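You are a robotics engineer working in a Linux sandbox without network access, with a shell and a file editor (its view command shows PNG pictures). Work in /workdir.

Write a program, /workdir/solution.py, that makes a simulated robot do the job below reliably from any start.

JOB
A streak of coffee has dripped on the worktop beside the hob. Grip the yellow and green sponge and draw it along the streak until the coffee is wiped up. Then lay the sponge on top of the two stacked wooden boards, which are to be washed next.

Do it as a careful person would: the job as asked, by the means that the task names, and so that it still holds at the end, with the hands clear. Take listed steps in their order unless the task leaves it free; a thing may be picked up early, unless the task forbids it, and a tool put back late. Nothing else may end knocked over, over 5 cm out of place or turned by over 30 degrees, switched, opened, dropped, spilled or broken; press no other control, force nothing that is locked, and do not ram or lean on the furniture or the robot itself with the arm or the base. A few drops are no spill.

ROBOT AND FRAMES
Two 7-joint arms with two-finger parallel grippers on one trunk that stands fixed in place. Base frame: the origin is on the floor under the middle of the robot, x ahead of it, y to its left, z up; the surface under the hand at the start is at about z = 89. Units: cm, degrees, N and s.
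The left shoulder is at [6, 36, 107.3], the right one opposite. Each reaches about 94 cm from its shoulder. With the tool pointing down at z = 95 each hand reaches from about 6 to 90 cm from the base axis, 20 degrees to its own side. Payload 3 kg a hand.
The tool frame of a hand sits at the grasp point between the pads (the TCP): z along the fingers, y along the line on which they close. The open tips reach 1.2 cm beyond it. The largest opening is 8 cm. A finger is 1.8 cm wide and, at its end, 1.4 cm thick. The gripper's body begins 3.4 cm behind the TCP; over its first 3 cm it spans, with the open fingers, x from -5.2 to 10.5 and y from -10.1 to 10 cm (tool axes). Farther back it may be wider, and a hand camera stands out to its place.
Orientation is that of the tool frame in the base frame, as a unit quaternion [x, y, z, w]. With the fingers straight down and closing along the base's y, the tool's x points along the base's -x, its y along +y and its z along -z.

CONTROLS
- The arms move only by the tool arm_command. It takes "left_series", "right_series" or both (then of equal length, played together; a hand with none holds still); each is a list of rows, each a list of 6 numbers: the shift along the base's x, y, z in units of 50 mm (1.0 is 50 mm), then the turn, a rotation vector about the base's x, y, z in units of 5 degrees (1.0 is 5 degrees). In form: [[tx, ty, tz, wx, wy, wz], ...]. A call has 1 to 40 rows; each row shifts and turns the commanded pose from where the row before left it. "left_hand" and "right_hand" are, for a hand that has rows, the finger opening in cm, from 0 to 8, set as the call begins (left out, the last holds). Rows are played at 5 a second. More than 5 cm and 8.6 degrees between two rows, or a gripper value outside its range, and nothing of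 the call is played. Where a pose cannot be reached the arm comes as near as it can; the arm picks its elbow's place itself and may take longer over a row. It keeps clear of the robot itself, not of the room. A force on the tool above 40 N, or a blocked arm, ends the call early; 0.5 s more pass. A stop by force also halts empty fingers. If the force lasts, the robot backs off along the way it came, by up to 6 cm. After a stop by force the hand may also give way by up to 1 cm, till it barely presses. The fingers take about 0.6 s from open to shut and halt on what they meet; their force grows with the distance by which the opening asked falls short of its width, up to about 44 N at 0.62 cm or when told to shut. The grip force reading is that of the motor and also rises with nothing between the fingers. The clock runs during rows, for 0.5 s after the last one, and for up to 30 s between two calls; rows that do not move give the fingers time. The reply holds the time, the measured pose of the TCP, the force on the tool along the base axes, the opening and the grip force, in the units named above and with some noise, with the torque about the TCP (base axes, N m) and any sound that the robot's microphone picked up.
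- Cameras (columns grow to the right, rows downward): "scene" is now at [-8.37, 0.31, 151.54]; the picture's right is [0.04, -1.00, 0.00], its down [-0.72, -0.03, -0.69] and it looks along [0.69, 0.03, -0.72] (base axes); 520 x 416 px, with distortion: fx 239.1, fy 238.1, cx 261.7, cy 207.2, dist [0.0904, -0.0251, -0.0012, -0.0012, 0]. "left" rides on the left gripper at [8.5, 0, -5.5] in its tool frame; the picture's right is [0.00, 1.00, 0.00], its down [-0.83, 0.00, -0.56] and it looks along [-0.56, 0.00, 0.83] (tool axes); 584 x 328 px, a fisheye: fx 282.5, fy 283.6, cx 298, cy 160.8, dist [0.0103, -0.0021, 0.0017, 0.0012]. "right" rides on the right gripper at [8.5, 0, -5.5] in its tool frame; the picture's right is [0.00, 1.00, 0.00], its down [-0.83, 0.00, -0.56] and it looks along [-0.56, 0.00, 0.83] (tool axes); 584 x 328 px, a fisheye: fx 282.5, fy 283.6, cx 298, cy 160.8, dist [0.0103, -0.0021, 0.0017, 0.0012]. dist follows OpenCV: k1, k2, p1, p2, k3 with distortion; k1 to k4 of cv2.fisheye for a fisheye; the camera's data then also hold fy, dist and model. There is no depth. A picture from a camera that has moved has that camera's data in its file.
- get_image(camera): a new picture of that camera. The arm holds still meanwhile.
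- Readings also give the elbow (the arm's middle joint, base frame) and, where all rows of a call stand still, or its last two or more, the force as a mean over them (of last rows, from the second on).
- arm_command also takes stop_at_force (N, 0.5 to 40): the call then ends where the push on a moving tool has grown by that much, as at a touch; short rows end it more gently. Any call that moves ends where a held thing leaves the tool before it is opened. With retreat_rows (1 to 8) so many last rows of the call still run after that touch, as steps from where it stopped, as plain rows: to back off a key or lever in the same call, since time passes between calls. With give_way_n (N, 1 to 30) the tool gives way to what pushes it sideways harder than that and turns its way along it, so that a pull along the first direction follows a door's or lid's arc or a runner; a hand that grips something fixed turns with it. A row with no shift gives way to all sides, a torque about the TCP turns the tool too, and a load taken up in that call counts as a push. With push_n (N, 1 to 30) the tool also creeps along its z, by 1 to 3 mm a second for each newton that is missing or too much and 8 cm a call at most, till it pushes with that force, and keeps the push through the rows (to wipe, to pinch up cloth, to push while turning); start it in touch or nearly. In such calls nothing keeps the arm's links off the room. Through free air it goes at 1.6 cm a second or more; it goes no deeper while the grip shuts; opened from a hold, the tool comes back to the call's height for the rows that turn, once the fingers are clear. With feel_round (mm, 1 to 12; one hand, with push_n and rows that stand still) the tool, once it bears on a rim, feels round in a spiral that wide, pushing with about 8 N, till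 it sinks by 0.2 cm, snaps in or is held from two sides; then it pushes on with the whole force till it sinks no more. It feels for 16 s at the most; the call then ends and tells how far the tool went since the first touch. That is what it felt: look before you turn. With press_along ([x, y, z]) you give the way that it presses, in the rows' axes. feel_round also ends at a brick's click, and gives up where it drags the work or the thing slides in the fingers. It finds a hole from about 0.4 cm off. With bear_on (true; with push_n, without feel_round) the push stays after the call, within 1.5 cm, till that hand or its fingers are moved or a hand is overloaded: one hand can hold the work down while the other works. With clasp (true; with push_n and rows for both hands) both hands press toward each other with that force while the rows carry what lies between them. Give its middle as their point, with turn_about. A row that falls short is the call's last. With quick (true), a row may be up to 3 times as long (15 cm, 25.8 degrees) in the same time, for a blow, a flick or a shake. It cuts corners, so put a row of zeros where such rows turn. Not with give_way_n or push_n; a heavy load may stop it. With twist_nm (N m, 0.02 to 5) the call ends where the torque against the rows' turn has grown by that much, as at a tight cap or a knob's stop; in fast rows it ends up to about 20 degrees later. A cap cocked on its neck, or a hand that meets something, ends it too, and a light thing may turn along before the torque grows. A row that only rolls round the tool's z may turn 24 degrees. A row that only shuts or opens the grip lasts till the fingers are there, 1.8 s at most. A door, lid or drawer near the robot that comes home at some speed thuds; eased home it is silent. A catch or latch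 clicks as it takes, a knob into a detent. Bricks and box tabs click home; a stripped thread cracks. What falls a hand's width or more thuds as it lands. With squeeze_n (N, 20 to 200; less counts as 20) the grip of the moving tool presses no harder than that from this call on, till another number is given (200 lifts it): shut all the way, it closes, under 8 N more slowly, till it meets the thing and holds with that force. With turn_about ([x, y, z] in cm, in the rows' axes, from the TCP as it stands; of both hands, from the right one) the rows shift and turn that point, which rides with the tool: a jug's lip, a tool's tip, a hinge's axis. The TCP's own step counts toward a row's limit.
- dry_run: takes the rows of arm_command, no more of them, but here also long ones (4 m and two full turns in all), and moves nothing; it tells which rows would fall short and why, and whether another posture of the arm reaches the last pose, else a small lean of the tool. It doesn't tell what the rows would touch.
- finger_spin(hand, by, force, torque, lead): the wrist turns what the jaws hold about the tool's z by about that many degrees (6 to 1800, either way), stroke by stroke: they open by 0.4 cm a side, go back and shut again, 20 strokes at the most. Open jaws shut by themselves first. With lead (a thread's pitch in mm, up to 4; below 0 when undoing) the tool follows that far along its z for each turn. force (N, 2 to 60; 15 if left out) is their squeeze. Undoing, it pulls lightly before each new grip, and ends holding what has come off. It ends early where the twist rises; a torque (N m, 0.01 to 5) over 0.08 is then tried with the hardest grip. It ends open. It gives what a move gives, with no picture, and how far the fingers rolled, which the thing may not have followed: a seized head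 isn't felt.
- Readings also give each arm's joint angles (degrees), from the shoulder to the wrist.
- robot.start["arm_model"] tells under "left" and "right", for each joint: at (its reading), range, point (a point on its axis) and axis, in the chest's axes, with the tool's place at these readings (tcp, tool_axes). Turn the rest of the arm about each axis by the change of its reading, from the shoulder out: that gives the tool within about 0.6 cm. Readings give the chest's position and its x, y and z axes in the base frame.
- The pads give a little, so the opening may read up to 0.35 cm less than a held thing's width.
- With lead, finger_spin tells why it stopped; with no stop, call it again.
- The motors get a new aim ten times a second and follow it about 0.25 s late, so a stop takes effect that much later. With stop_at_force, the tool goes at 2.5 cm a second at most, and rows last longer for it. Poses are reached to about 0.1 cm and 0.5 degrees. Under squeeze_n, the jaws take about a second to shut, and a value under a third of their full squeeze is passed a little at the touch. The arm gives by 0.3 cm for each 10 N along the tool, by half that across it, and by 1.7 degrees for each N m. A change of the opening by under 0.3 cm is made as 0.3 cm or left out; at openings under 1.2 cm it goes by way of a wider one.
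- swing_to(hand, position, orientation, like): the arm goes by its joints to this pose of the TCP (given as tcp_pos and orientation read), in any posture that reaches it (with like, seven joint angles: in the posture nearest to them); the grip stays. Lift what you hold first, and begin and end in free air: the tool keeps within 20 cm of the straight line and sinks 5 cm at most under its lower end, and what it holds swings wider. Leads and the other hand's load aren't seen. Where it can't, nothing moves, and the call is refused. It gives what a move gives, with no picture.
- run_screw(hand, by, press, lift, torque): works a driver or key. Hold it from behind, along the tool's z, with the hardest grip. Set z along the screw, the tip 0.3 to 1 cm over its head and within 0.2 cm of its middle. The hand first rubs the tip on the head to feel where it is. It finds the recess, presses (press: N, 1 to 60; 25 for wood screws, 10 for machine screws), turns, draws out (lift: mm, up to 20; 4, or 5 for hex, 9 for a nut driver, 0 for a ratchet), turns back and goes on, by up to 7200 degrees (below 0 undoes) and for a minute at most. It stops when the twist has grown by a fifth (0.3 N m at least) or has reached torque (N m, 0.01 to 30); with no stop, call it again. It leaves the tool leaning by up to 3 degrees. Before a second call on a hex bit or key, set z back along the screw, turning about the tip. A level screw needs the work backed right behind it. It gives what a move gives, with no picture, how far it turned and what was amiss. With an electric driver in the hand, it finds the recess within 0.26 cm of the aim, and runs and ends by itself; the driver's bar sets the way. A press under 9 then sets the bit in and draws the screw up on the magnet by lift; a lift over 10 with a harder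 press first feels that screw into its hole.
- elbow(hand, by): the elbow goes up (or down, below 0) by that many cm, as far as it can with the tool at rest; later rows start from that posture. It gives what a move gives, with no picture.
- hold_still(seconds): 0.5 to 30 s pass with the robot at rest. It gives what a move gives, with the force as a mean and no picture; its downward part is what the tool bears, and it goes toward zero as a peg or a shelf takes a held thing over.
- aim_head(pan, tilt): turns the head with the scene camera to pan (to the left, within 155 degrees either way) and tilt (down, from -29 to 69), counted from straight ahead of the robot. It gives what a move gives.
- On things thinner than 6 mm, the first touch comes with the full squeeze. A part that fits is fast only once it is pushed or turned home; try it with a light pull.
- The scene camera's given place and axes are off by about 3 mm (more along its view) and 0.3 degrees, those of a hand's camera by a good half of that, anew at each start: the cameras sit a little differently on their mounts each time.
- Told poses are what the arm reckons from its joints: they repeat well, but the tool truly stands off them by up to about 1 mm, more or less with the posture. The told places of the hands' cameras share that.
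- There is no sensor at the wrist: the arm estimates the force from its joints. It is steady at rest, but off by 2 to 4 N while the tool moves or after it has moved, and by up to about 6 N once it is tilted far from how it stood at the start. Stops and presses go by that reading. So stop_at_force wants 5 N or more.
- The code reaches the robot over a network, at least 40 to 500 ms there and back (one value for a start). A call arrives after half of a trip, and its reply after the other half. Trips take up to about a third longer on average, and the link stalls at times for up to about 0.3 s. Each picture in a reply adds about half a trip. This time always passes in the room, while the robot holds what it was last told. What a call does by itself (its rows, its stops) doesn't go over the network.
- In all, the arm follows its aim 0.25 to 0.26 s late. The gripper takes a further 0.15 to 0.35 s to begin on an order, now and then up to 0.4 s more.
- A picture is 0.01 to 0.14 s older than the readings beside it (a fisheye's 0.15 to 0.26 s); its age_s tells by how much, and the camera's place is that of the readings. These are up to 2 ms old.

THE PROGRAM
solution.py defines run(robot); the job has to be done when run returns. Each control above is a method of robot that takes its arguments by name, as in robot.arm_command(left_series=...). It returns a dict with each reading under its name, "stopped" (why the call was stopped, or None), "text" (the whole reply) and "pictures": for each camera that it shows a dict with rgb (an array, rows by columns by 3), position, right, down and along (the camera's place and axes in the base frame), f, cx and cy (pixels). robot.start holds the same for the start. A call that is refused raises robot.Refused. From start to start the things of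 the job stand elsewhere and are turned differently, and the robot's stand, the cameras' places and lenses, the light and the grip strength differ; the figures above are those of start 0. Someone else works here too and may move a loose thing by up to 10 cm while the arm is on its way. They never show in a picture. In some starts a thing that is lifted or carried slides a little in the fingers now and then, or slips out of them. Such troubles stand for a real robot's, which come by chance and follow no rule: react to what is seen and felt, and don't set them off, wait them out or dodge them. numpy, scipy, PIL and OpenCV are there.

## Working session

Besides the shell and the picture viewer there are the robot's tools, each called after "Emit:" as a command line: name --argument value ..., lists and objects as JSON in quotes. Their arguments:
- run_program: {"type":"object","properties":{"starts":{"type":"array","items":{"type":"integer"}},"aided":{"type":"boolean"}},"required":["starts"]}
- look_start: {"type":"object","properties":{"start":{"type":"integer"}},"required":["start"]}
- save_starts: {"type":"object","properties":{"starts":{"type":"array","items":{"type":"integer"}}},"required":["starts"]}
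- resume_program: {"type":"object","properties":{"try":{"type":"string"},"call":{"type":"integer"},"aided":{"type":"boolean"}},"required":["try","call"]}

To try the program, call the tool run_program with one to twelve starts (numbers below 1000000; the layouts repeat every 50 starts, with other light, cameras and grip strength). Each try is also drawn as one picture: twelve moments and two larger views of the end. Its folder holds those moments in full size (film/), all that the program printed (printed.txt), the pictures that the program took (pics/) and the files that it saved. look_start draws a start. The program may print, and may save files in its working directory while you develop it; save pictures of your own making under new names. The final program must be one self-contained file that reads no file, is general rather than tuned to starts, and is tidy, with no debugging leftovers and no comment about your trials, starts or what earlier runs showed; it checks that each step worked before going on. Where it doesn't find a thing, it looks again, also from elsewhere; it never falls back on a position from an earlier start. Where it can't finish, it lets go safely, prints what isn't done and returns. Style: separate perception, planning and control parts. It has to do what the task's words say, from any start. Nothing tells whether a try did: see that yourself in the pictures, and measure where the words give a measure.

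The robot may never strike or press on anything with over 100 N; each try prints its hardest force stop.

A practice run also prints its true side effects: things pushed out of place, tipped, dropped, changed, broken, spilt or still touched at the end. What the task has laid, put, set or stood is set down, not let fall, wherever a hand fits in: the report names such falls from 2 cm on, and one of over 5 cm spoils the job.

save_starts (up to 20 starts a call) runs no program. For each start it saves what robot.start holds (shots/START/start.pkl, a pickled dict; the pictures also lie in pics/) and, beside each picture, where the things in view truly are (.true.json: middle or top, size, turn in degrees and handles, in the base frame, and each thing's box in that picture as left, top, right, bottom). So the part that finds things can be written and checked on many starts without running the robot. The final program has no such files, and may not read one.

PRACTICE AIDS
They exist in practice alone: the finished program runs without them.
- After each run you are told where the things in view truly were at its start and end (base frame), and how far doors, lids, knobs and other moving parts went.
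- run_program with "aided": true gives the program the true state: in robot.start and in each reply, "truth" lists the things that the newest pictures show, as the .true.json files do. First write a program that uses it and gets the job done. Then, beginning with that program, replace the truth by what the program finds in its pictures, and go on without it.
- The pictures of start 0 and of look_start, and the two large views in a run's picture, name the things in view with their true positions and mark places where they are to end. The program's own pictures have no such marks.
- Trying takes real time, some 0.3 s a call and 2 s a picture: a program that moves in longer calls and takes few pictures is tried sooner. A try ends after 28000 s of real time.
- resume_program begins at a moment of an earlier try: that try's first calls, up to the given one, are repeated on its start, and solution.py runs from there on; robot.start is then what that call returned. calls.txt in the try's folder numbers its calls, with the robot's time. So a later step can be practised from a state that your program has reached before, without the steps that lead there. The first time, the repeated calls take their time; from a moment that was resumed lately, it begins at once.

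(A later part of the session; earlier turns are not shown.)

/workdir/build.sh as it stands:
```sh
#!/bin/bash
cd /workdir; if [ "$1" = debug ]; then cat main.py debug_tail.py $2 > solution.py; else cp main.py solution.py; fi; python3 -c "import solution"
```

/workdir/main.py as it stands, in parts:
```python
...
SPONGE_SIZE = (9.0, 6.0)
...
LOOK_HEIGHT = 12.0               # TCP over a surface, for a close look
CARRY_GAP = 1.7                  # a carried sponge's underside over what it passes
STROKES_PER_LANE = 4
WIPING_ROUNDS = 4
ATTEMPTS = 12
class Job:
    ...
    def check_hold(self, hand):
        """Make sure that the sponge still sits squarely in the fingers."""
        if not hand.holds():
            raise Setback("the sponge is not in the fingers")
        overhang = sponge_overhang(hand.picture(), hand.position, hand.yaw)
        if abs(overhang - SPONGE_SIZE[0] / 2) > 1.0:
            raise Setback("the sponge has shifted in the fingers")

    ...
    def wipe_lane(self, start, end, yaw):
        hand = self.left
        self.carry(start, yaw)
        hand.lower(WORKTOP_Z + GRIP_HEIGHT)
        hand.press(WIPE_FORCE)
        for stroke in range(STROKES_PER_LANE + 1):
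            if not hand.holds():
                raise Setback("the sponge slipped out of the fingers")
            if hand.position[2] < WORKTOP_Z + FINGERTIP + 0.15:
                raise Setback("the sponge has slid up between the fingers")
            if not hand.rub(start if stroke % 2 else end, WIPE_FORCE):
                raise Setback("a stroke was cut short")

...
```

Emit:
run_program --starts '[14,3]'

```text
start 14: the program ran to its end; ended at 111 s after 66 calls; force stops 0; side effects: none; picture: runs/006_start14/film.png
truly, at the start (base frame, cm): sponge middle [71.5, -15.4, 90.6]; wooden board middle [73.0, 33.0, 90.8], turned 180.0 degrees; coffee filter basket middle [89.6, -12.2, 113.2], turned to 0.0 degrees (shut 0.0, open 105.0); coffee jug middle [89.0, -10.4, 99.8], turned 106.0 degrees; wooden board middle [73.0, 33.0, 89.6], turned 180.0 degrees; coffee maker middle [94.8, -11.4, 104.5], turned -166.0 degrees; coffee maker tank lid middle [102.5, -9.4, 119.5], turned to -0.0 degrees (shut 0.0, open 100.0); ignition button middle [68.2, 55.2, 89.7], slid to -0.0 (shut 0.0, open 0.2); front right burner knob middle [74.5, 55.2, 90.5], turned to 0.0 degrees (shut 0.0, open 170.0); kettle lid middle [95.2, 17.5, 112.2], turned to -0.0 degrees (shut 0.0, open 82.0); coffee maker switch middle [101.0, -1.9, 96.0], turned to -7.0 degrees (shut -7.0, open 7.0); front left burner knob middle [81.5, 55.2, 90.5], turned to 0.0 degrees (shut 0.0, open 170.0); kettle switch middle [85.3, 14.2, 92.8], turned to 0.0 degrees (shut 0.0, open 14.0); kettle middle [92.4, 18.1, 101.4], turned 168.0 degrees
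truly, at the end (base frame, cm): sponge middle [73.0, 32.6, 93.0]; wooden board middle [73.0, 33.0, 90.8], turned 180.0 degrees; wooden board middle [73.0, 33.0, 89.6], turned 180.0 degrees; ignition button middle [68.2, 55.2, 89.7], slid to -0.0 (shut 0.0, open 0.2); front right burner knob middle [74.5, 55.2, 90.5], turned to 0.0 degrees (shut 0.0, open 170.0); front left burner knob middle [81.5, 55.2, 90.5], turned to 0.0 degrees (shut 0.0, open 170.0); back right burner knob middle [88.5, 55.2, 90.5], turned to 0.0 degrees (shut 0.0, open 170.0); kettle switch middle [85.3, 14.2, 92.8], turned to 0.0 degrees (shut 0.0, open 14.0)
truly, parts that move: coffee filter basket turns from 0 (shut) to 105 (open) degrees: 0 at the start, 0 to 0 on the way, 0 at the end; coffee maker tank lid turns from 0 (shut) to 100 (open) degrees: -0 at the start, -0 to -0 on the way, -0 at the end; ignition button slides from 0 (shut) to 2 (open) mm: -0 at the start, -0 to -0 on the way, -0 at the end; front right burner knob turns from 0 (shut) to 170 (open) degrees: 0 at the start, 0 to 0 on the way, 0 at the end; kettle lid turns from 0 (shut) to 82 (open) degrees: -0 at the start, -0 to -0 on the way, -0 at the end; coffee maker switch turns from -7 (shut) to 7 (open) degrees: -7 at the start, -7 to -7 on the way, -7 at the end; front left burner knob turns from 0 (shut) to 170 (open) degrees: 0 at the start, 0 to 0 on the way, 0 at the end; kettle switch turns from 0 (shut) to 14 (open) degrees: 0 at the start, 0 to 0 on the way, 0 at the end
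  
  > find_sponge: [63.8  -4.77] -0.0 89.0
    52.8 left  n=3 {} p=[63.76, -4.88, 95.9] yaw=0 F=[0.2, 1.0, 0.0] op=7.99 g=0.1  
  > find_sponge: [63.91 -4.89] 0.2 89.0
    56.2 left  n=12 {'stop_at_force': 6.0} p=[63.75, -4.85, 91.3] yaw=0 F=[-0.5, 0.1, 0.8] op=7.99 g=0.0  
    58.7 left  n=5 {'left_hand': 3.6} p=[63.76, -4.86, 91.38] yaw=0 F=[-0.4, 0.2, 1.2] op=3.85 g=7.7  
    59.6 left  n=2 {} p=[63.73, -4.86, 92.97] yaw=0 F=[0.6, 0.2, -0.7] op=3.85 g=7.3  
  > sponge_overhang: 4.8
  > sponge_overhang: 4.8
    61.3 left  n=4 {} p=[68.08, -0.56, 92.95] yaw=-0 F=[0.3, -0.4, 0.5] op=3.85 g=7.3  
    62.9 left  n=5 {'stop_at_force': 6.0} p=[68.1, -0.58, 91.4] yaw=-0 F=[0.8, 0.4, 2.4] op=3.85 g=7.8  
    64.9 left  n=7 {'push_n': 7.0} p=[68.09, -0.6, 91.09] yaw=-0 F=[0.7, 1.0, 5.8] op=3.89 g=8.2  
    69.1 left  n=18 {'push_n': 7.0} p=[68.09, 16.45, 90.9] yaw=-1 F=[-0.1, -3.5, 5.7] op=3.89 g=9.0  
    73.3 left  n=18 {'push_n': 7.0} p=[68.13, -0.2, 90.8] yaw=-1 F=[-0.5, 5.2, 8.3] op=3.89 g=8.5  
    77.2 left  n=17 {'push_n': 7.0} p=[68.01, 16.14, 90.7] yaw=-1 F=[-0.8, -4.7, 7.4] op=3.89 g=8.4  
    81.2 left  n=17 {'push_n': 7.0} p=[68.17, -0.04, 90.65] yaw=-1 F=[-1.2, 5.8, 9.0] op=3.89 g=7.7  
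    85.2 left  n=17 {'push_n': 7.0} p=[68.0, 16.19, 90.61] yaw=-1 F=[-0.1, -5.2, 8.2] op=3.89 g=8.1  
    86.8 left  n=5 {} p=[68.03, 16.42, 95.26] yaw=-1 F=[-1.0, 0.2, -1.3] op=3.85 g=8.2  
  > sponge_overhang: 4.8
    89.5 left  n=10 {} p=[73.46, 33.04, 95.3] yaw=1 F=[-0.4, -1.0, -0.1] op=3.85 g=8.2  
    93.9 right n=15 {} p=[66.01, -2.98, 107.08] yaw=-0 F=[0.6, 0.7, 0.0] op=7.96 g=0.1  
  > find_residue: cells 0 film 0.0040
  > find_boards: [72.99 32.58] -1.2
    99.1 right n=15 {} p=[54.06, -43.72, 114.91] yaw=0 F=[1.4, 0.1, -0.1] op=7.96 g=0.1  
  > sponge_overhang: 4.8
   100.0 left  n=1 {} p=[73.0, 32.56, 95.42] yaw=-1 F=[1.0, -0.4, -0.5] op=3.85 g=7.7  
   101.8 left  n=6 {'stop_at_force': 6.0} p=[73.02, 32.58, 93.5] yaw=-1 F=[0.0, 0.5, 2.0] op=3.89 g=7.8  
   104.0 left  n=5 {'left_hand': 8.0} p=[72.99, 32.56, 93.38] yaw=-1 F=[-0.2, 0.1, -0.3] op=7.99 g=0.1  
   105.8 left  n=6 {} p=[72.97, 32.57, 103.35] yaw=-1 F=[-0.4, 0.2, 0.4] op=7.99 g=0.1  
   107.2 left  n=4 {} p=[67.96, 28.57, 113.01] yaw=-0 F=[0.3, 0.7, -0.3] op=7.99 g=0.0  
  > find_boards: [73.3  33.19] 0.3
  > find_sponge: [72.88 32.73] -1.2 91.4
   110.5 left  n=6 {} p=[56.12, 40.0, 115.0] yaw=-0 F=[0.5, 0.3, 1.0] op=7.99 g=0.0  
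Done: the coffee is wiped up and the sponge lies on the boards.

start 3: the program ran to its end; ended at 76 s after 41 calls; force stops 0; side effects: none; picture: runs/006_start3/film.png
truly, at the start (base frame, cm): sponge middle [61.1, -5.5, 90.6]; wooden board middle [73.0, 33.0, 90.8], turned 180.0 degrees; coffee filter basket middle [89.6, -12.2, 113.2], turned to 0.0 degrees (shut 0.0, open 105.0); coffee jug middle [89.0, -10.4, 99.8], turned 106.0 degrees; wooden board middle [73.0, 33.0, 89.6], turned 180.0 degrees; ignition button middle [68.2, 55.2, 89.7], slid to -0.0 (shut 0.0, open 0.2); front right burner knob middle [74.5, 55.2, 90.5], turned to 0.0 degrees (shut 0.0, open 170.0)
truly, at the end (base frame, cm): sponge middle [73.9, 32.8, 93.0]; wooden board middle [73.0, 33.0, 90.8], turned 180.0 degrees; wooden board middle [73.0, 33.0, 89.6], turned 180.0 degrees; ignition button middle [68.2, 55.2, 89.7], slid to -0.0 (shut 0.0, open 0.2); front right burner knob middle [74.5, 55.2, 90.5], turned to 0.0 degrees (shut 0.0, open 170.0); front left burner knob middle [81.5, 55.2, 90.5], turned to 0.0 degrees (shut 0.0, open 170.0); back right burner knob middle [88.5, 55.2, 90.5], turned to 0.0 degrees (shut 0.0, open 170.0); kettle switch middle [85.3, 14.2, 92.8], turned to 0.0 degrees (shut 0.0, open 14.0)
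truly, parts that move: coffee filter basket turns from 0 (shut) to 105 (open) degrees: 0 at the start, 0 to 0 on the way, 0 at the end; ignition button slides from 0 (shut) to 2 (open) mm: -0 at the start, -0 to -0 on the way, -0 at the end; front right burner knob turns from 0 (shut) to 170 (open) degrees: 0 at the start, 0 to 0 on the way, 0 at the end; coffee maker tank lid turns from 0 (shut) to 100 (open) degrees: -0 at the start, -0 to -0 on the way, -0 at the end; front left burner knob turns from 0 (shut) to 170 (open) degrees: 0 at the start, 0 to 0 on the way, 0 at the end; kettle lid turns from 0 (shut) to 82 (open) degrees: -0 at the start, -0 to -0 on the way, -0 at the end; kettle switch turns from 0 (shut) to 14 (open) degrees: 0 at the start, 0 to 0 on the way, 0 at the end; back right burner knob turns from 0 (shut) to 170 (open) degrees: 0 at the start, 0 to 0 on the way, 0 at the end
1, 0.0] op=8.0 g=0.0  
  > find_sponge: [60.99 -5.67] 26.6 89.0
    18.1 left  n=12 {'stop_at_force': 6.0} p=[61.06, -5.7, 91.34] yaw=27 F=[-0.4, -0.2, 2.0] op=8.0 g=0.0  
    20.6 left  n=5 {'left_hand': 3.6} p=[61.08, -5.71, 91.35] yaw=27 F=[-0.4, -0.7, 3.0] op=3.82 g=7.5 stopped in row 3 (left hand): the held thing left the tool; the commanded pose is now the measured one 
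    21.8 left  n=2 {} p=[61.04, -5.71, 93.06] yaw=27 F=[-0.9, 0.1, -2.6] op=3.82 g=7.5  
  > sponge_overhang: 5.0
  > sponge_overhang: 5.0
    24.5 left  n=6 {} p=[68.38, -0.43, 92.91] yaw=2 F=[-1.6, -0.4, -0.6] op=3.82 g=7.6  
    26.2 left  n=5 {'stop_at_force': 6.0} p=[68.4, -0.45, 91.43] yaw=2 F=[-1.5, 2.0, 4.1] op=3.83 g=7.7  
    28.4 left  n=7 {'push_n': 7.0} p=[68.41, -0.48, 91.18] yaw=3 F=[-1.7, 2.0, 6.1] op=3.83 g=8.4  
    32.5 left  n=17 {'push_n': 7.0} p=[67.78, 16.12, 90.82] yaw=2 F=[0.9, -5.1, 7.6] op=3.85 g=8.6  
    36.7 left  n=17 {'push_n': 7.0} p=[68.36, 0.14, 90.76] yaw=3 F=[-0.8, 5.5, 6.4] op=3.85 g=8.5  
    40.8 left  n=17 {'push_n': 7.0} p=[67.6, 15.98, 90.75] yaw=2 F=[-0.5, -5.6, 7.4] op=3.85 g=8.2  
    45.0 left  n=17 {'push_n': 7.0} p=[68.36, 0.0, 90.7] yaw=2 F=[1.5, 5.8, 6.5] op=3.85 g=8.5  
    49.2 left  n=17 {'push_n': 7.0} p=[67.62, 15.84, 90.7] yaw=2 F=[-1.7, -4.2, 8.1] op=3.85 g=8.5  
    50.9 left  n=5 {} p=[67.53, 16.08, 95.18] yaw=2 F=[-1.7, 1.0, -0.4] op=3.82 g=8.4  
  > sponge_overhang: 4.9
    54.0 left  n=10 {} p=[73.23, 32.76, 95.37] yaw=1 F=[-0.3, 0.9, 0.5] op=3.82 g=7.2  
    57.8 right n=15 {} p=[65.99, -3.19, 107.02] yaw=-0 F=[1.5, -0.7, -0.4] op=8.0 g=0.0  
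  > find_residue: cells 0 film 0.0108
  > find_boards: [73.78 32.76] -0.7
    63.1 right n=15 {} p=[54.05, -43.98, 114.97] yaw=-0 F=[1.2, -0.2, -0.5] op=8.0 g=0.0  
  > sponge_overhang: 4.9
    64.5 left  n=1 {} p=[73.76, 32.73, 95.37] yaw=-0 F=[-1.4, 0.2, 0.7] op=3.82 g=7.4  
    66.2 left  n=5 {'stop_at_force': 6.0} p=[73.82, 32.73, 93.58] yaw=-1 F=[-1.9, 1.7, 4.5] op=3.83 g=8.1  
    68.6 left  n=5 {'left_hand': 8.0} p=[73.8, 32.73, 93.44] yaw=-1 F=[-0.2, 0.9, 0.7] op=7.96 g=0.1  
    70.6 left  n=6 {} p=[73.75, 32.76, 103.37] yaw=-1 F=[-1.6, 0.8, -1.7] op=7.96 g=0.1  
    72.2 left  n=4 {} p=[68.78, 28.76, 113.01] yaw=0 F=[0.6, 1.5, -1.8] op=7.96 g=0.1  
  > find_boards: [73.31 32.79] 0.1
  > find_sponge: [73.8  32.55] -0.9 91.4
    75.1 left  n=6 {} p=[55.97, 39.98, 115.05] yaw=0 F=[0.8, -1.6, -1.8] op=7.96 g=0.0  
Done: the coffee is wiped up and the sponge lies on the boards.
```

```bash
cd /workdir; head -42 runs/006_start14/printed.txt | cut -c1-170; head -12 runs/006_start3/printed.txt | cut -c1-170
```

```text
     1.2 right n=3 {} p=[60.04, -22.01, 114.92] yaw=-0 F=[0.9, 0.7, 0.9] op=7.99 g=0.0  
     2.1 left  n=2 {} p=[59.95, 34.05, 114.99] yaw=0 F=[-0.3, -0.9, 0.6] op=7.99 g=0.2  
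  > find_boards: [73.4  33.02] 0.8
  > find_back_line: 82.40000000000055
  > find_streak: (array([68.08,  7.93]), array([5. , 9.2]))
  > find_sponge: [ 71.43 -15.37] 57.7 89.0
     5.7 left  n=3 {} p=[55.94, 39.93, 115.07] yaw=0 F=[0.3, -1.1, -0.7] op=7.99 g=0.0  
     8.3 right n=10 {} p=[70.55, -15.43, 101.07] yaw=58 F=[1.0, 1.0, 1.8] op=7.99 g=0.1  
  > find_sponge: [ 71.39 -15.37] 57.9 89.0
    11.3 right n=10 {} p=[71.32, -15.35, 100.99] yaw=-0 F=[0.6, 0.9, 0.6] op=7.99 g=0.0  
    13.5 right n=5 {'right_hand': 1.5} p=[71.32, -15.32, 101.01] yaw=-0 F=[0.5, 0.8, 0.7] op=1.48 g=0.1  
    14.6 right n=3 {} p=[71.36, -15.28, 95.85] yaw=-0 F=[1.1, 1.0, 1.8] op=1.48 g=0.0  
    16.6 right n=7 {'stop_at_force': 6.0} p=[71.37, -15.29, 93.36] yaw=-0 F=[0.4, 0.0, 3.6] op=1.48 g=0.2  
    18.6 right n=7 {'push_n': 4.0} p=[71.35, -15.29, 93.33] yaw=-0 F=[0.6, 0.0, 4.3] op=1.48 g=0.0  
    19.8 right n=3 {'push_n': 4.0} p=[68.99, -15.33, 93.33] yaw=-0 F=[3.3, 1.2, 1.4] op=1.48 g=0.0  
    21.4 right n=5 {} p=[68.94, -15.33, 100.9] yaw=-0 F=[1.4, -0.2, -0.2] op=1.48 g=0.1  
    24.0 right n=5 {'right_hand': 8.0} p=[68.97, -15.32, 100.88] yaw=-0 F=[0.5, 0.8, 2.3] op=7.99 g=0.2  
  > find_sponge: [ 68.99 -15.39] 58.0 89.0
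    26.9 right n=10 {} p=[68.97, -15.42, 100.96] yaw=58 F=[0.9, 1.1, 0.4] op=7.99 g=0.0  
  > find_sponge: [ 69.04 -15.48] 58.2 89.0
    28.4 right n=3 {} p=[69.0, -15.51, 95.88] yaw=58 F=[0.4, 1.1, 1.6] op=7.99 g=0.0  
  > find_sponge: [ 69.05 -15.47] 57.9 89.0
    31.8 right n=12 {'stop_at_force': 6.0} p=[68.98, -15.51, 91.27] yaw=58 F=[1.8, 0.7, 0.4] op=7.99 g=0.1  
    34.0 right n=5 {'right_hand': 3.6} p=[69.03, -15.47, 91.41] yaw=58 F=[1.2, 0.5, 2.3] op=3.81 g=8.0  
    35.0 right n=2 {} p=[68.99, -15.51, 92.97] yaw=58 F=[1.2, 0.3, -0.8] op=3.77 g=8.0  
  > sponge_overhang: 5.0
    37.8 right n=10 {} p=[63.63, -5.05, 92.97] yaw=-0 F=[0.8, 0.3, 0.0] op=3.77 g=8.2  
    39.7 right n=5 {'stop_at_force': 6.0} p=[63.64, -4.98, 91.35] yaw=-0 F=[0.6, -0.4, 2.9] op=3.81 g=8.0 stopped in row 5 (right hand): the force on the tool changed by 
    41.7 right n=5 {'right_hand': 8.0} p=[63.63, -4.99, 91.33] yaw=-0 F=[0.7, 0.0, 0.2] op=7.96 g=0.0  
    43.5 right n=6 {} p=[63.65, -5.01, 100.99] yaw=-0 F=[1.1, 0.6, -0.2] op=7.96 g=0.0  
  > find_sponge: [63.52 -4.86] 0.0 89.0
    47.5 right n=15 {} p=[54.01, -44.01, 114.95] yaw=-0 F=[1.4, 1.9, 1.0] op=7.96 g=0.0  
    51.3 left  n=16 {} p=[63.53, -4.77, 101.12] yaw=0 F=[-0.4, 0.0, 0.4] op=7.99 g=0.0  
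  > find_sponge: [63.8  -4.77] -0.0 89.0
    52.8 left  n=3 {} p=[63.76, -4.88, 95.9] yaw=0 F=[0.2, 1.0, 0.0] op=7.99 g=0.1  
  > find_sponge: [63.91 -4.89] 0.2 89.0
    56.2 left  n=12 {'stop_at_force': 6.0} p=[63.75, -4.85, 91.3] yaw=0 F=[-0.5, 0.1, 0.8] op=7.99 g=0.0  
    58.7 left  n=5 {'left_hand': 3.6} p=[63.76, -4.86, 91.38] yaw=0 F=[-0.4, 0.2, 1.2] op=3.85 g=7.7  
    59.6 left  n=2 {} p=[63.73, -4.86, 92.97] yaw=0 F=[0.6, 0.2, -0.7] op=3.85 g=7.3  
  > sponge_overhang: 4.8
  > sponge_overhang: 4.8
    61.3 left  n=4 {} p=[68.08, -0.56, 92.95] yaw=-0 F=[0.3, -0.4, 0.5] op=3.85 g=7.3  
     1.5 right n=4 {} p=[60.02, -22.0, 114.95] yaw=0 F=[0.1, 1.8, 1.1] op=8.0 g=0.0  
     3.2 left  n=5 {} p=[60.01, 33.99, 114.96] yaw=-0 F=[-0.9, 0.3, 1.1] op=8.0 g=0.1  
  > find_boards: [73.22 32.73] 0.6
  > find_back_line: 82.40000000000055
  > find_streak: (array([68.04,  8.09]), array([4.4, 8.8]))
  > find_sponge: [61.12 -5.35] 27.0 89.0
     8.8 right n=8 {} p=[54.0, -44.02, 115.01] yaw=-0 F=[1.8, 2.0, 1.3] op=8.0 g=0.1  
    12.4 left  n=14 {} p=[61.07, -5.32, 101.04] yaw=27 F=[-0.5, 1.8, -1.9] op=8.0 g=0.1  
  > find_sponge: [61.   -5.69] 26.5 89.0
    14.3 left  n=3 {} p=[61.05, -5.68, 95.9] yaw=27 F=[-2.1, 1.1, 0.0] op=8.0 g=0.0  
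  > find_sponge: [60.99 -5.67] 26.6 89.0
    18.1 left  n=12 {'stop_at_force': 6.0} p=[61.06, -5.7, 91.34] yaw=27 F=[-0.4, -0.2, 2.0] op=8.0 g=0.0  
```

View /workdir/runs/006_start14/film.png

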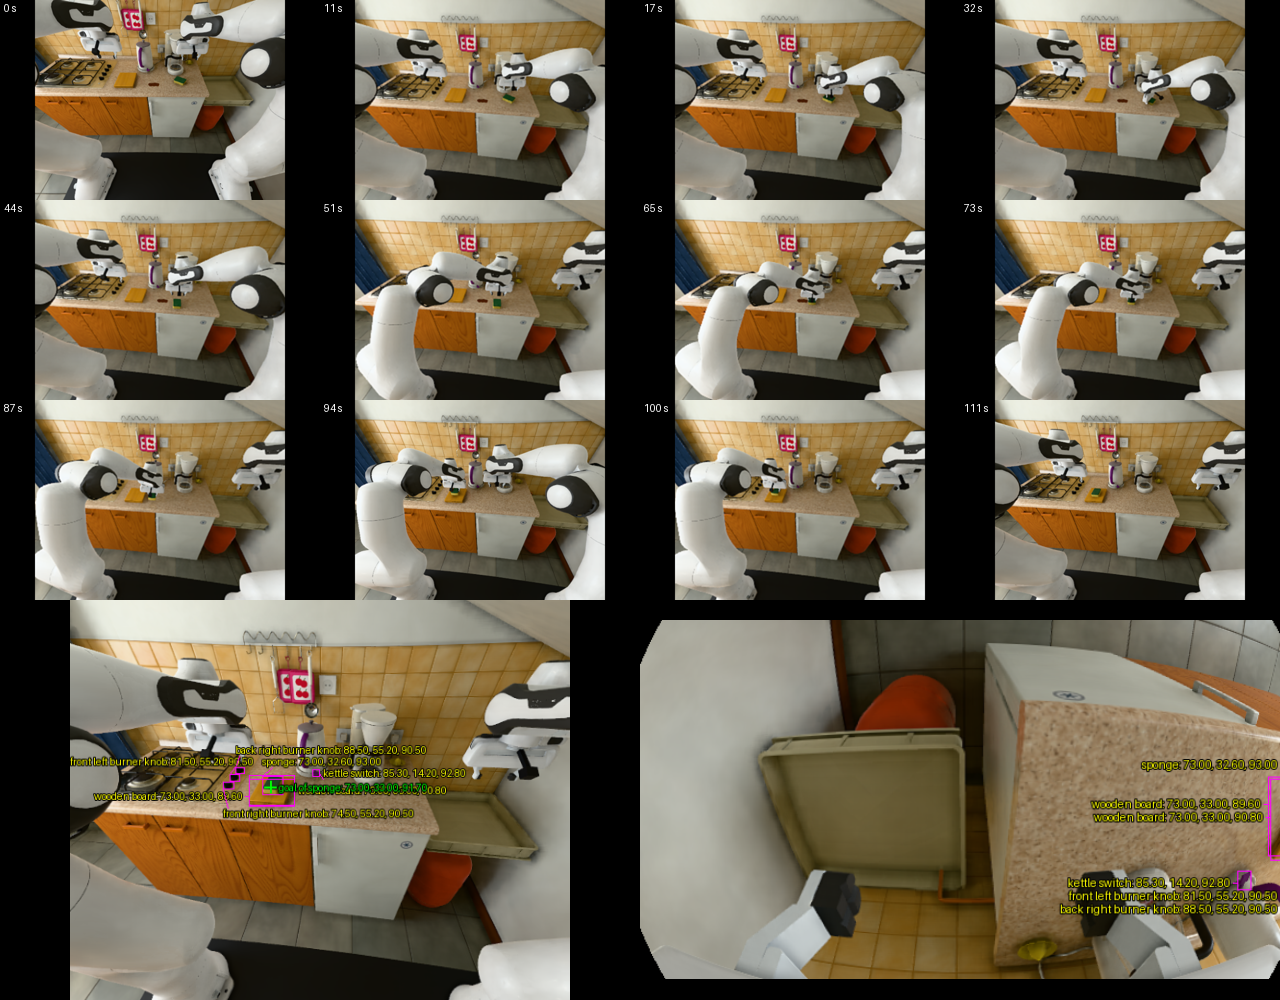

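```bash
cd /workdir; python3 - <<'E'
s=open('main.py').read()
s=s.replace("STROKES_PER_LANE = 4\n","STROKES_PER_LANE = 5             # odd, so that the last one leads toward the boards\n").replace("range(STROKES_PER_LANE + 1)","range(STROKES_PER_LANE)")
s=s.replace("abs(overhang - SPONGE_SIZE[0] / 2) > 1.0","abs(overhang - SQUARE_OVERHANG) > 1.0")
s=s.replace("CARRY_GAP = 1.7 ","SQUARE_OVERHANG = SPONGE_SIZE[0] / 2 + 0.3           # the pinch lengthens it a little\nCARRY_GAP = 1.7 ")
open('main.py','w').write(s)
E
echo 'print_end2 = run
def run(robot):
    print_end2(robot)
    print("\n" * 2600, end="")' > pad.py; ./build.sh debug pad.py
```

```text
(no output)
```

Emit:
run_program --starts '[0,1,2,6,7,8,9,10]'

```text
start 0: the program ran to its end; ended at 103 s after 57 calls; force stops 0; side effects: none; picture: runs/007_start0/film.png
truly, at the start (base frame, cm): sponge middle [65.0, -16.1, 90.6]; wooden board middle [73.0, 33.0, 90.8], turned 180.0 degrees; coffee filter basket middle [89.6, -12.2, 113.2], turned to 0.0 degrees (shut 0.0, open 105.0); coffee jug middle [89.0, -10.4, 99.8], turned 106.0 degrees; wooden board middle [73.0, 33.0, 89.6], turned 180.0 degrees; coffee maker middle [94.8, -11.4, 104.5], turned -166.0 degrees; coffee maker tank lid middle [102.5, -9.4, 119.5], turned to -0.0 degrees (shut 0.0, open 100.0)
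truly, at the end (base frame, cm): sponge middle [72.9, 32.9, 93.0]; wooden board middle [73.0, 33.0, 90.8], turned 180.0 degrees; wooden board middle [73.0, 33.0, 89.6], turned 180.0 degrees; ignition button middle [68.2, 55.2, 89.7], slid to -0.0 (shut 0.0, open 0.2); front right burner knob middle [74.5, 55.2, 90.5], turned to 0.0 degrees (shut 0.0, open 170.0); front left burner knob middle [81.5, 55.2, 90.5], turned to 0.0 degrees (shut 0.0, open 170.0); back right burner knob middle [88.5, 55.2, 90.5], turned to 0.0 degrees (shut 0.0, open 170.0); kettle switch middle [85.3, 14.2, 92.8], turned to 0.0 degrees (shut 0.0, open 14.0)
truly, parts that move: coffee filter basket turns from 0 (shut) to 105 (open) degrees: 0 at the start, 0 to 0 on the way, 0 at the end; coffee maker tank lid turns from 0 (shut) to 100 (open) degrees: -0 at the start, -0 to -0 on the way, -0 at the end; ignition button slides from 0 (shut) to 2 (open) mm: -0 at the start, -0 to -0 on the way, -0 at the end; front right burner knob turns from 0 (shut) to 170 (open) degrees: 0 at the start, 0 to 0 on the way, 0 at the end; front left burner knob turns from 0 (shut) to 170 (open) degrees: 0 at the start, 0 to 0 on the way, 0 at the end; kettle lid turns from 0 (shut) to 82 (open) degrees: -0 at the start, -0 to -0 on the way, -0 at the end; kettle switch turns from 0 (shut) to 14 (open) degrees: 0 at the start, 0 to 0 on the way, 0 at the end; back right burner knob turns from 0 (shut) to 170 (open) degrees: 0 at the start, 0 to 0 on the way, 0 at the end

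start 1: the program ran to its end; ended at 88 s after 55 calls; force stops 0; side effects: none; picture: runs/007_start1/film.png
truly, at the start (base frame, cm): sponge middle [67.4, -33.0, 90.6]; wooden board middle [73.0, 28.0, 90.8], turned 180.0 degrees; wooden board middle [73.0, 28.0, 89.6], turned 180.0 degrees; coffee filter basket middle [89.6, -17.2, 113.2], turned to 0.0 degrees (shut 0.0, open 105.0); ignition button middle [68.2, 50.2, 89.7], slid to -0.0 (shut 0.0, open 0.2); front right burner knob middle [74.5, 50.2, 90.5], turned to 0.0 degrees (shut 0.0, open 170.0); kettle switch middle [85.3, 9.2, 92.8], turned to 0.0 degrees (shut 0.0, open 14.0); kettle lid middle [95.2, 12.5, 112.2], turned to -0.0 degrees (shut 0.0, open 82.0); kettle middle [92.4, 13.1, 101.4], turned 168.0 degrees; front left burner knob middle [81.5, 50.2, 90.5], turned to 0.0 degrees (shut 0.0, open 170.0); coffee jug middle [89.0, -15.4, 99.8], turned 106.0 degrees; back right burner knob middle [88.5, 50.2, 90.5], turned to 0.0 degrees (shut 0.0, open 170.0); kettle base middle [95.5, 12.5, 90.1], turned 168.0 degrees; coffee maker tank lid middle [102.5, -14.4, 119.5], turned to -0.0 degrees (shut 0.0, open 100.0)
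truly, at the end (base frame, cm): sponge middle [73.2, 27.9, 93.0]; wooden board middle [73.0, 28.0, 90.8], turned 180.0 degrees; ignition button middle [68.2, 50.2, 89.7], slid to -0.0 (shut 0.0, open 0.2); front right burner knob middle [74.5, 50.2, 90.5], turned to 0.0 degrees (shut 0.0, open 170.0); wooden board middle [73.0, 28.0, 89.6], turned 180.0 degrees; front left burner knob middle [81.5, 50.2, 90.5], turned to 0.0 degrees (shut 0.0, open 170.0); back right burner knob middle [88.5, 50.2, 90.5], turned to 0.0 degrees (shut 0.0, open 170.0); coffee filter basket middle [89.6, -17.2, 113.2], turned to 0.0 degrees (shut 0.0, open 105.0)
truly, parts that move: coffee filter basket turns from 0 (shut) to 105 (open) degrees: 0 at the start, 0 to 0 on the way, 0 at the end; ignition button slides from 0 (shut) to 2 (open) mm: -0 at the start, -0 to -0 on the way, -0 at the end; front right burner knob turns from 0 (shut) to 170 (open) degrees: 0 at the start, 0 to 0 on the way, 0 at the end; kettle switch turns from 0 (shut) to 14 (open) degrees: 0 at the start, 0 to 0 on the way, 0 at the end; kettle lid turns from 0 (shut) to 82 (open) degrees: -0 at the start, -0 to -0 on the way, -0 at the end; front left burner knob turns from 0 (shut) to 170 (open) degrees: 0 at the start, 0 to 0 on the way, 0 at the end; back right burner knob turns from 0 (shut) to 170 (open) degrees: 0 at the start, 0 to 0 on the way, 0 at the end; coffee maker tank lid turns from 0 (shut) to 100 (open) degrees: -0 at the start, -0 to -0 on the way, -0 at the end

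start 2: the program ran to its end; ended at 103 s after 55 calls; force stops 0; side effects: none; picture: runs/007_start2/film.png
truly, at the start (base frame, cm): sponge middle [64.1, -30.1, 90.6]; wooden board middle [73.0, 33.0, 90.8], turned 180.0 degrees; wooden board middle [73.0, 33.0, 89.6], turned 180.0 degrees; coffee filter basket middle [89.6, -12.2, 113.2], turned to 0.0 degrees (shut 0.0, open 105.0); coffee jug middle [89.0, -10.4, 99.8], turned 106.0 degrees; kettle switch middle [85.3, 14.2, 92.8], turned to 0.0 degrees (shut 0.0, open 14.0); ignition button middle [68.2, 55.2, 89.7], slid to -0.0 (shut 0.0, open 0.2); kettle lid middle [95.2, 17.5, 112.2], turned to -0.0 degrees (shut 0.0, open 82.0); kettle middle [92.4, 18.1, 101.4], turned 168.0 degrees; front right burner knob middle [74.5, 55.2, 90.5], turned to 0.0 degrees (shut 0.0, open 170.0)
truly, at the end (base frame, cm): sponge middle [73.2, 32.8, 93.0]; wooden board middle [73.0, 33.0, 90.8], turned 180.0 degrees; wooden board middle [73.0, 33.0, 89.6], turned 180.0 degrees; ignition button middle [68.2, 55.2, 89.7], slid to -0.0 (shut 0.0, open 0.2); front right burner knob middle [74.5, 55.2, 90.5], turned to 0.0 degrees (shut 0.0, open 170.0); front left burner knob middle [81.5, 55.2, 90.5], turned to 0.0 degrees (shut 0.0, open 170.0); back right burner knob middle [88.5, 55.2, 90.5], turned to 0.0 degrees (shut 0.0, open 170.0); kettle switch middle [85.3, 14.2, 92.8], turned to 0.0 degrees (shut 0.0, open 14.0)
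truly, parts that move: coffee filter basket turns from 0 (shut) to 105 (open) degrees: 0 at the start, 0 to 0 on the way, 0 at the end; kettle switch turns from 0 (shut) to 14 (open) degrees: 0 at the start, 0 to 0 on the way, 0 at the end; ignition button slides from 0 (shut) to 2 (open) mm: -0 at the start, -0 to -0 on the way, -0 at the end; kettle lid turns from 0 (shut) to 82 (open) degrees: -0 at the start, -0 to -0 on the way, -0 at the end; front right burner knob turns from 0 (shut) to 170 (open) degrees: 0 at the start, 0 to 0 on the way, 0 at the end; front left burner knob turns from 0 (shut) to 170 (open) degrees: 0 at the start, 0 to 0 on the way, 0 at the end; back right burner knob turns from 0 (shut) to 170 (open) degrees: 0 at the start, 0 to 0 on the way, 0 at the end; coffee maker tank lid turns from 0 (shut) to 100 (open) degrees: -0 at the start, -0 to -0 on the way, -0 at the end

start 6: the program ran to its end; ended at 97 s after 55 calls; force stops 0; side effects: none; picture: runs/007_start6/film.png
truly, at the start (base frame, cm): sponge middle [67.7, -18.4, 90.6]; wooden board middle [78.0, 33.0, 90.8], turned 180.0 degrees; coffee filter basket middle [94.6, -12.2, 113.2], turned to 0.0 degrees (shut 0.0, open 105.0); wooden board middle [78.0, 33.0, 89.6], turned 180.0 degrees; coffee jug middle [94.0, -10.4, 99.8], turned 106.0 degrees; ignition button middle [73.2, 55.2, 89.7], slid to -0.0 (shut 0.0, open 0.2)
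truly, at the end (base frame, cm): sponge middle [78.0, 32.6, 93.0]; wooden board middle [78.0, 33.0, 90.8], turned 180.0 degrees; ignition button middle [73.2, 55.2, 89.7], slid to -0.0 (shut 0.0, open 0.2); wooden board middle [78.0, 33.0, 89.6], turned 180.0 degrees; front right burner knob middle [79.5, 55.2, 90.5], turned to 0.0 degrees (shut 0.0, open 170.0); front left burner knob middle [86.5, 55.2, 90.5], turned to 0.0 degrees (shut 0.0, open 170.0)
truly, parts that move: coffee filter basket turns from 0 (shut) to 105 (open) degrees: 0 at the start, 0 to 0 on the way, 0 at the end; ignition button slides from 0 (shut) to 2 (open) mm: -0 at the start, -0 to -0 on the way, -0 at the end; front right burner knob turns from 0 (shut) to 170 (open) degrees: 0 at the start, 0 to 0 on the way, 0 at the end; front left burner knob turns from 0 (shut) to 170 (open) degrees: 0 at the start, 0 to 0 on the way, 0 at the end; kettle switch turns from 0 (shut) to 14 (open) degrees: 0 at the start, 0 to 0 on the way, 0 at the end; kettle lid turns from 0 (shut) to 82 (open) degrees: -0 at the start, -0 to -0 on the way, -0 at the end; coffee maker switch turns from -7 (shut) to 7 (open) degrees: -7 at the start, -7 to -7 on the way, -7 at the end; coffee maker tank lid turns from 0 (shut) to 100 (open) degrees: -0 at the start, -0 to -0 on the way, -0 at the end

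start 7: the program ran to its end; ended at 90 s after 55 calls; force stops 0; side effects: none; picture: runs/007_start7/film.png
truly, at the start (base frame, cm): sponge middle [68.2, -25.0, 90.6]; wooden board middle [78.0, 28.0, 90.8], turned 180.0 degrees; wooden board middle [78.0, 28.0, 89.6], turned 180.0 degrees; coffee filter basket middle [94.6, -17.2, 113.2], turned to 0.0 degrees (shut 0.0, open 105.0); coffee jug middle [94.0, -15.4, 99.8], turned 106.0 degrees; ignition button middle [73.2, 50.2, 89.7], slid to -0.0 (shut 0.0, open 0.2)
truly, at the end (base frame, cm): sponge middle [78.2, 28.0, 93.0]; wooden board middle [78.0, 28.0, 90.8], turned 180.0 degrees; ignition button middle [73.2, 50.2, 89.7], slid to -0.0 (shut 0.0, open 0.2); front right burner knob middle [79.5, 50.2, 90.5], turned to 0.0 degrees (shut 0.0, open 170.0); wooden board middle [78.0, 28.0, 89.6], turned 180.0 degrees; front left burner knob middle [86.5, 50.2, 90.5], turned to 0.0 degrees (shut 0.0, open 170.0)
truly, parts that move: coffee filter basket turns from 0 (shut) to 105 (open) degrees: 0 at the start, 0 to 0 on the way, 0 at the end; ignition button slides from 0 (shut) to 2 (open) mm: -0 at the start, -0 to -0 on the way, -0 at the end; front right burner knob turns from 0 (shut) to 170 (open) degrees: 0 at the start, 0 to 0 on the way, 0 at the end; front left burner knob turns from 0 (shut) to 170 (open) degrees: 0 at the start, 0 to 0 on the way, 0 at the end; back right burner knob turns from 0 (shut) to 170 (open) degrees: 0 at the start, 0 to 0 on the way, 0 at the end; kettle switch turns from 0 (shut) to 14 (open) degrees: 0 at the start, 0 to 0 on the way, 0 at the end; coffee maker switch turns from -7 (shut) to 7 (open) degrees: -7 at the start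, -7 to -7 on the way, -7 at the end; coffee maker tank lid turns from 0 (shut) to 100 (open) degrees: -0 at the start, -0 to -0 on the way, -0 at the end

start 8: the program ran to its end; ended at 108 s after 55 calls; force stops 0; side effects: none; picture: runs/007_start8/film.png
truly, at the start (base frame, cm): sponge middle [71.2, -4.5, 90.6]; wooden board middle [73.0, 38.0, 90.8], turned 180.0 degrees; coffee filter basket middle [89.6, -7.2, 113.2], turned to 0.0 degrees (shut 0.0, open 105.0); wooden board middle [73.0, 38.0, 89.6], turned 180.0 degrees; coffee jug middle [89.0, -5.4, 99.8], turned 106.0 degrees; ignition button middle [68.2, 60.2, 89.7], slid to -0.0 (shut 0.0, open 0.2); front right burner knob middle [74.5, 60.2, 90.5], turned to 0.0 degrees (shut 0.0, open 170.0); front left burner knob middle [81.5, 60.2, 90.5], turned to 0.0 degrees (shut 0.0, open 170.0); coffee maker middle [94.8, -6.4, 104.5], turned -166.0 degrees; kettle switch middle [85.3, 19.2, 92.8], turned to 0.0 degrees (shut 0.0, open 14.0); coffee maker tank lid middle [102.5, -4.4, 119.5], turned to -0.0 degrees (shut 0.0, open 100.0); kettle middle [92.4, 23.1, 101.4], turned 168.0 degrees; coffee maker switch middle [101.0, 3.1, 96.0], turned to -7.0 degrees (shut -7.0, open 7.0); kettle lid middle [95.2, 22.5, 112.2], turned to -0.0 degrees (shut 0.0, open 82.0); back right burner knob middle [88.5, 60.2, 90.5], turned to 0.0 degrees (shut 0.0, open 170.0)
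truly, at the end (base frame, cm): sponge middle [72.9, 37.9, 93.0]; wooden board middle [73.0, 38.0, 90.8], turned 180.0 degrees; wooden board middle [73.0, 38.0, 89.6], turned 180.0 degrees; ignition button middle [68.2, 60.2, 89.7], slid to -0.0 (shut 0.0, open 0.2); front right burner knob middle [74.5, 60.2, 90.5], turned to 0.0 degrees (shut 0.0, open 170.0); front left burner knob middle [81.5, 60.2, 90.5], turned to 0.0 degrees (shut 0.0, open 170.0); kettle switch middle [85.3, 19.2, 92.8], turned to 0.0 degrees (shut 0.0, open 14.0); kettle lid middle [95.2, 22.5, 112.2], turned to -0.0 degrees (shut 0.0, open 82.0); kettle middle [92.4, 23.1, 101.4], turned 168.0 degrees
truly, parts that move: coffee filter basket turns from 0 (shut) to 105 (open) degrees: 0 at the start, 0 to 0 on the way, 0 at the end; ignition button slides from 0 (shut) to 2 (open) mm: -0 at the start, -0 to -0 on the way, -0 at the end; front right burner knob turns from 0 (shut) to 170 (open) degrees: 0 at the start, 0 to 0 on the way, 0 at the end; front left burner knob turns from 0 (shut) to 170 (open) degrees: 0 at the start, 0 to 0 on the way, 0 at the end; kettle switch turns from 0 (shut) to 14 (open) degrees: 0 at the start, 0 to 0 on the way, 0 at the end; coffee maker tank lid turns from 0 (shut) to 100 (open) degrees: -0 at the start, -0 to -0 on the way, -0 at the end; coffee maker switch turns from -7 (shut) to 7 (open) degrees: -7 at the start, -7 to -7 on the way, -7 at the end; kettle lid turns from 0 (shut) to 82 (open) degrees: -0 at the start, -0 to -0 on the way, -0 at the end

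start 9: the program ran to its end; ended at 91 s after 55 calls; force stops 0; side effects: none; picture: runs/007_start9/film.png
truly, at the start (base frame, cm): sponge middle [63.8, -14.2, 90.6]; wooden board middle [73.0, 38.0, 90.8], turned 180.0 degrees; coffee filter basket middle [89.6, -7.2, 113.2], turned to 0.0 degrees (shut 0.0, open 105.0); coffee jug middle [89.0, -5.4, 99.8], turned 106.0 degrees; wooden board middle [73.0, 38.0, 89.6], turned 180.0 degrees; coffee maker tank lid middle [102.5, -4.4, 119.5], turned to -0.0 degrees (shut 0.0, open 100.0); coffee maker middle [94.8, -6.4, 104.5], turned -166.0 degrees; kettle lid middle [95.2, 22.5, 112.2], turned to -0.0 degrees (shut 0.0, open 82.0); kettle switch middle [85.3, 19.2, 92.8], turned to 0.0 degrees (shut 0.0, open 14.0); kettle middle [92.4, 23.1, 101.4], turned 168.0 degrees; ignition button middle [68.2, 60.2, 89.7], slid to -0.0 (shut 0.0, open 0.2)
truly, at the end (base frame, cm): sponge middle [72.4, 37.8, 93.0]; wooden board middle [73.0, 38.0, 90.8], turned 180.0 degrees; wooden board middle [73.0, 38.0, 89.6], turned 180.0 degrees; ignition button middle [68.2, 60.2, 89.7], slid to -0.0 (shut 0.0, open 0.2); front right burner knob middle [74.5, 60.2, 90.5], turned to 0.0 degrees (shut 0.0, open 170.0); front left burner knob middle [81.5, 60.2, 90.5], turned to 0.0 degrees (shut 0.0, open 170.0); kettle switch middle [85.3, 19.2, 92.8], turned to 0.0 degrees (shut 0.0, open 14.0); kettle lid middle [95.2, 22.5, 112.2], turned to -0.0 degrees (shut 0.0, open 82.0); kettle middle [92.4, 23.1, 101.4], turned 168.0 degrees
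truly, parts that move: coffee filter basket turns from 0 (shut) to 105 (open) degrees: 0 at the start, 0 to 0 on the way, 0 at the end; coffee maker tank lid turns from 0 (shut) to 100 (open) degrees: -0 at the start, -0 to -0 on the way, -0 at the end; kettle lid turns from 0 (shut) to 82 (open) degrees: -0 at the start, -0 to -0 on the way, -0 at the end; kettle switch turns from 0 (shut) to 14 (open) degrees: 0 at the start, 0 to 0 on the way, 0 at the end; ignition button slides from 0 (shut) to 2 (open) mm: -0 at the start, -0 to -0 on the way, -0 at the end; front right burner knob turns from 0 (shut) to 170 (open) degrees: 0 at the start, 0 to 0 on the way, 0 at the end; front left burner knob turns from 0 (shut) to 170 (open) degrees: 0 at the start, 0 to 0 on the way, 0 at the end; back right burner knob turns from 0 (shut) to 170 (open) degrees: 0 at the start, 0 to 0 on the way, 0 at the end

start 10: the program ran to its end; ended at 73 s after 41 calls; force stops 0; side effects: none; picture: runs/007_start10/film.png
truly, at the start (base frame, cm): sponge middle [64.6, -3.1, 90.6]; wooden board middle [73.0, 33.0, 90.8], turned 180.0 degrees; wooden board middle [73.0, 33.0, 89.6], turned 180.0 degrees; coffee filter basket middle [89.6, -12.2, 113.2], turned to 0.0 degrees (shut 0.0, open 105.0); ignition button middle [68.2, 55.2, 89.7], slid to -0.0 (shut 0.0, open 0.2); coffee jug middle [89.0, -10.4, 99.8], turned 106.0 degrees; front right burner knob middle [74.5, 55.2, 90.5], turned to 0.0 degrees (shut 0.0, open 170.0); kettle switch middle [85.3, 14.2, 92.8], turned to 0.0 degrees (shut 0.0, open 14.0); kettle lid middle [95.2, 17.5, 112.2], turned to -0.0 degrees (shut 0.0, open 82.0); kettle middle [92.4, 18.1, 101.4], turned 168.0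 degrees; front left burner knob middle [81.5, 55.2, 90.5], turned to 0.0 degrees (shut 0.0, open 170.0); back right burner knob middle [88.5, 55.2, 90.5], turned to 0.0 degrees (shut 0.0, open 170.0); coffee maker middle [94.8, -11.4, 104.5], turned -166.0 degrees; kettle base middle [95.5, 17.5, 90.1], turned 168.0 degrees; coffee maker tank lid middle [102.5, -9.4, 119.5], turned to -0.0 degrees (shut 0.0, open 100.0)
truly, at the end (base frame, cm): sponge middle [72.9, 32.8, 93.0]; wooden board middle [73.0, 33.0, 90.8], turned 180.0 degrees; wooden board middle [73.0, 33.0, 89.6], turned 180.0 degrees; ignition button middle [68.2, 55.2, 89.7], slid to -0.0 (shut 0.0, open 0.2); front right burner knob middle [74.5, 55.2, 90.5], turned to 0.0 degrees (shut 0.0, open 170.0); front left burner knob middle [81.5, 55.2, 90.5], turned to 0.0 degrees (shut 0.0, open 170.0); back right burner knob middle [88.5, 55.2, 90.5], turned to 0.0 degrees (shut 0.0, open 170.0); kettle switch middle [85.3, 14.2, 92.8], turned to 0.0 degrees (shut 0.0, open 14.0)
truly, parts that move: coffee filter basket turns from 0 (shut) to 105 (open) degrees: 0 at the start, 0 to 0 on the way, 0 at the end; ignition button slides from 0 (shut) to 2 (open) mm: -0 at the start, -0 to -0 on the way, -0 at the end; front right burner knob turns from 0 (shut) to 170 (open) degrees: 0 at the start, 0 to 0 on the way, 0 at the end; kettle switch turns from 0 (shut) to 14 (open) degrees: 0 at the start, 0 to 0 on the way, 0 at the end; kettle lid turns from 0 (shut) to 82 (open) degrees: -0 at the start, -0 to -0 on the way, -0 at the end; front left burner knob turns from 0 (shut) to 170 (open) degrees: 0 at the start, 0 to 0 on the way, 0 at the end; back right burner knob turns from 0 (shut) to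 170 (open) degrees: 0 at the start, 0 to 0 on the way, 0 at the end; coffee maker tank lid turns from 0 (shut) to 100 (open) degrees: -0 at the start, -0 to -0 on the way, -0 at the end
```

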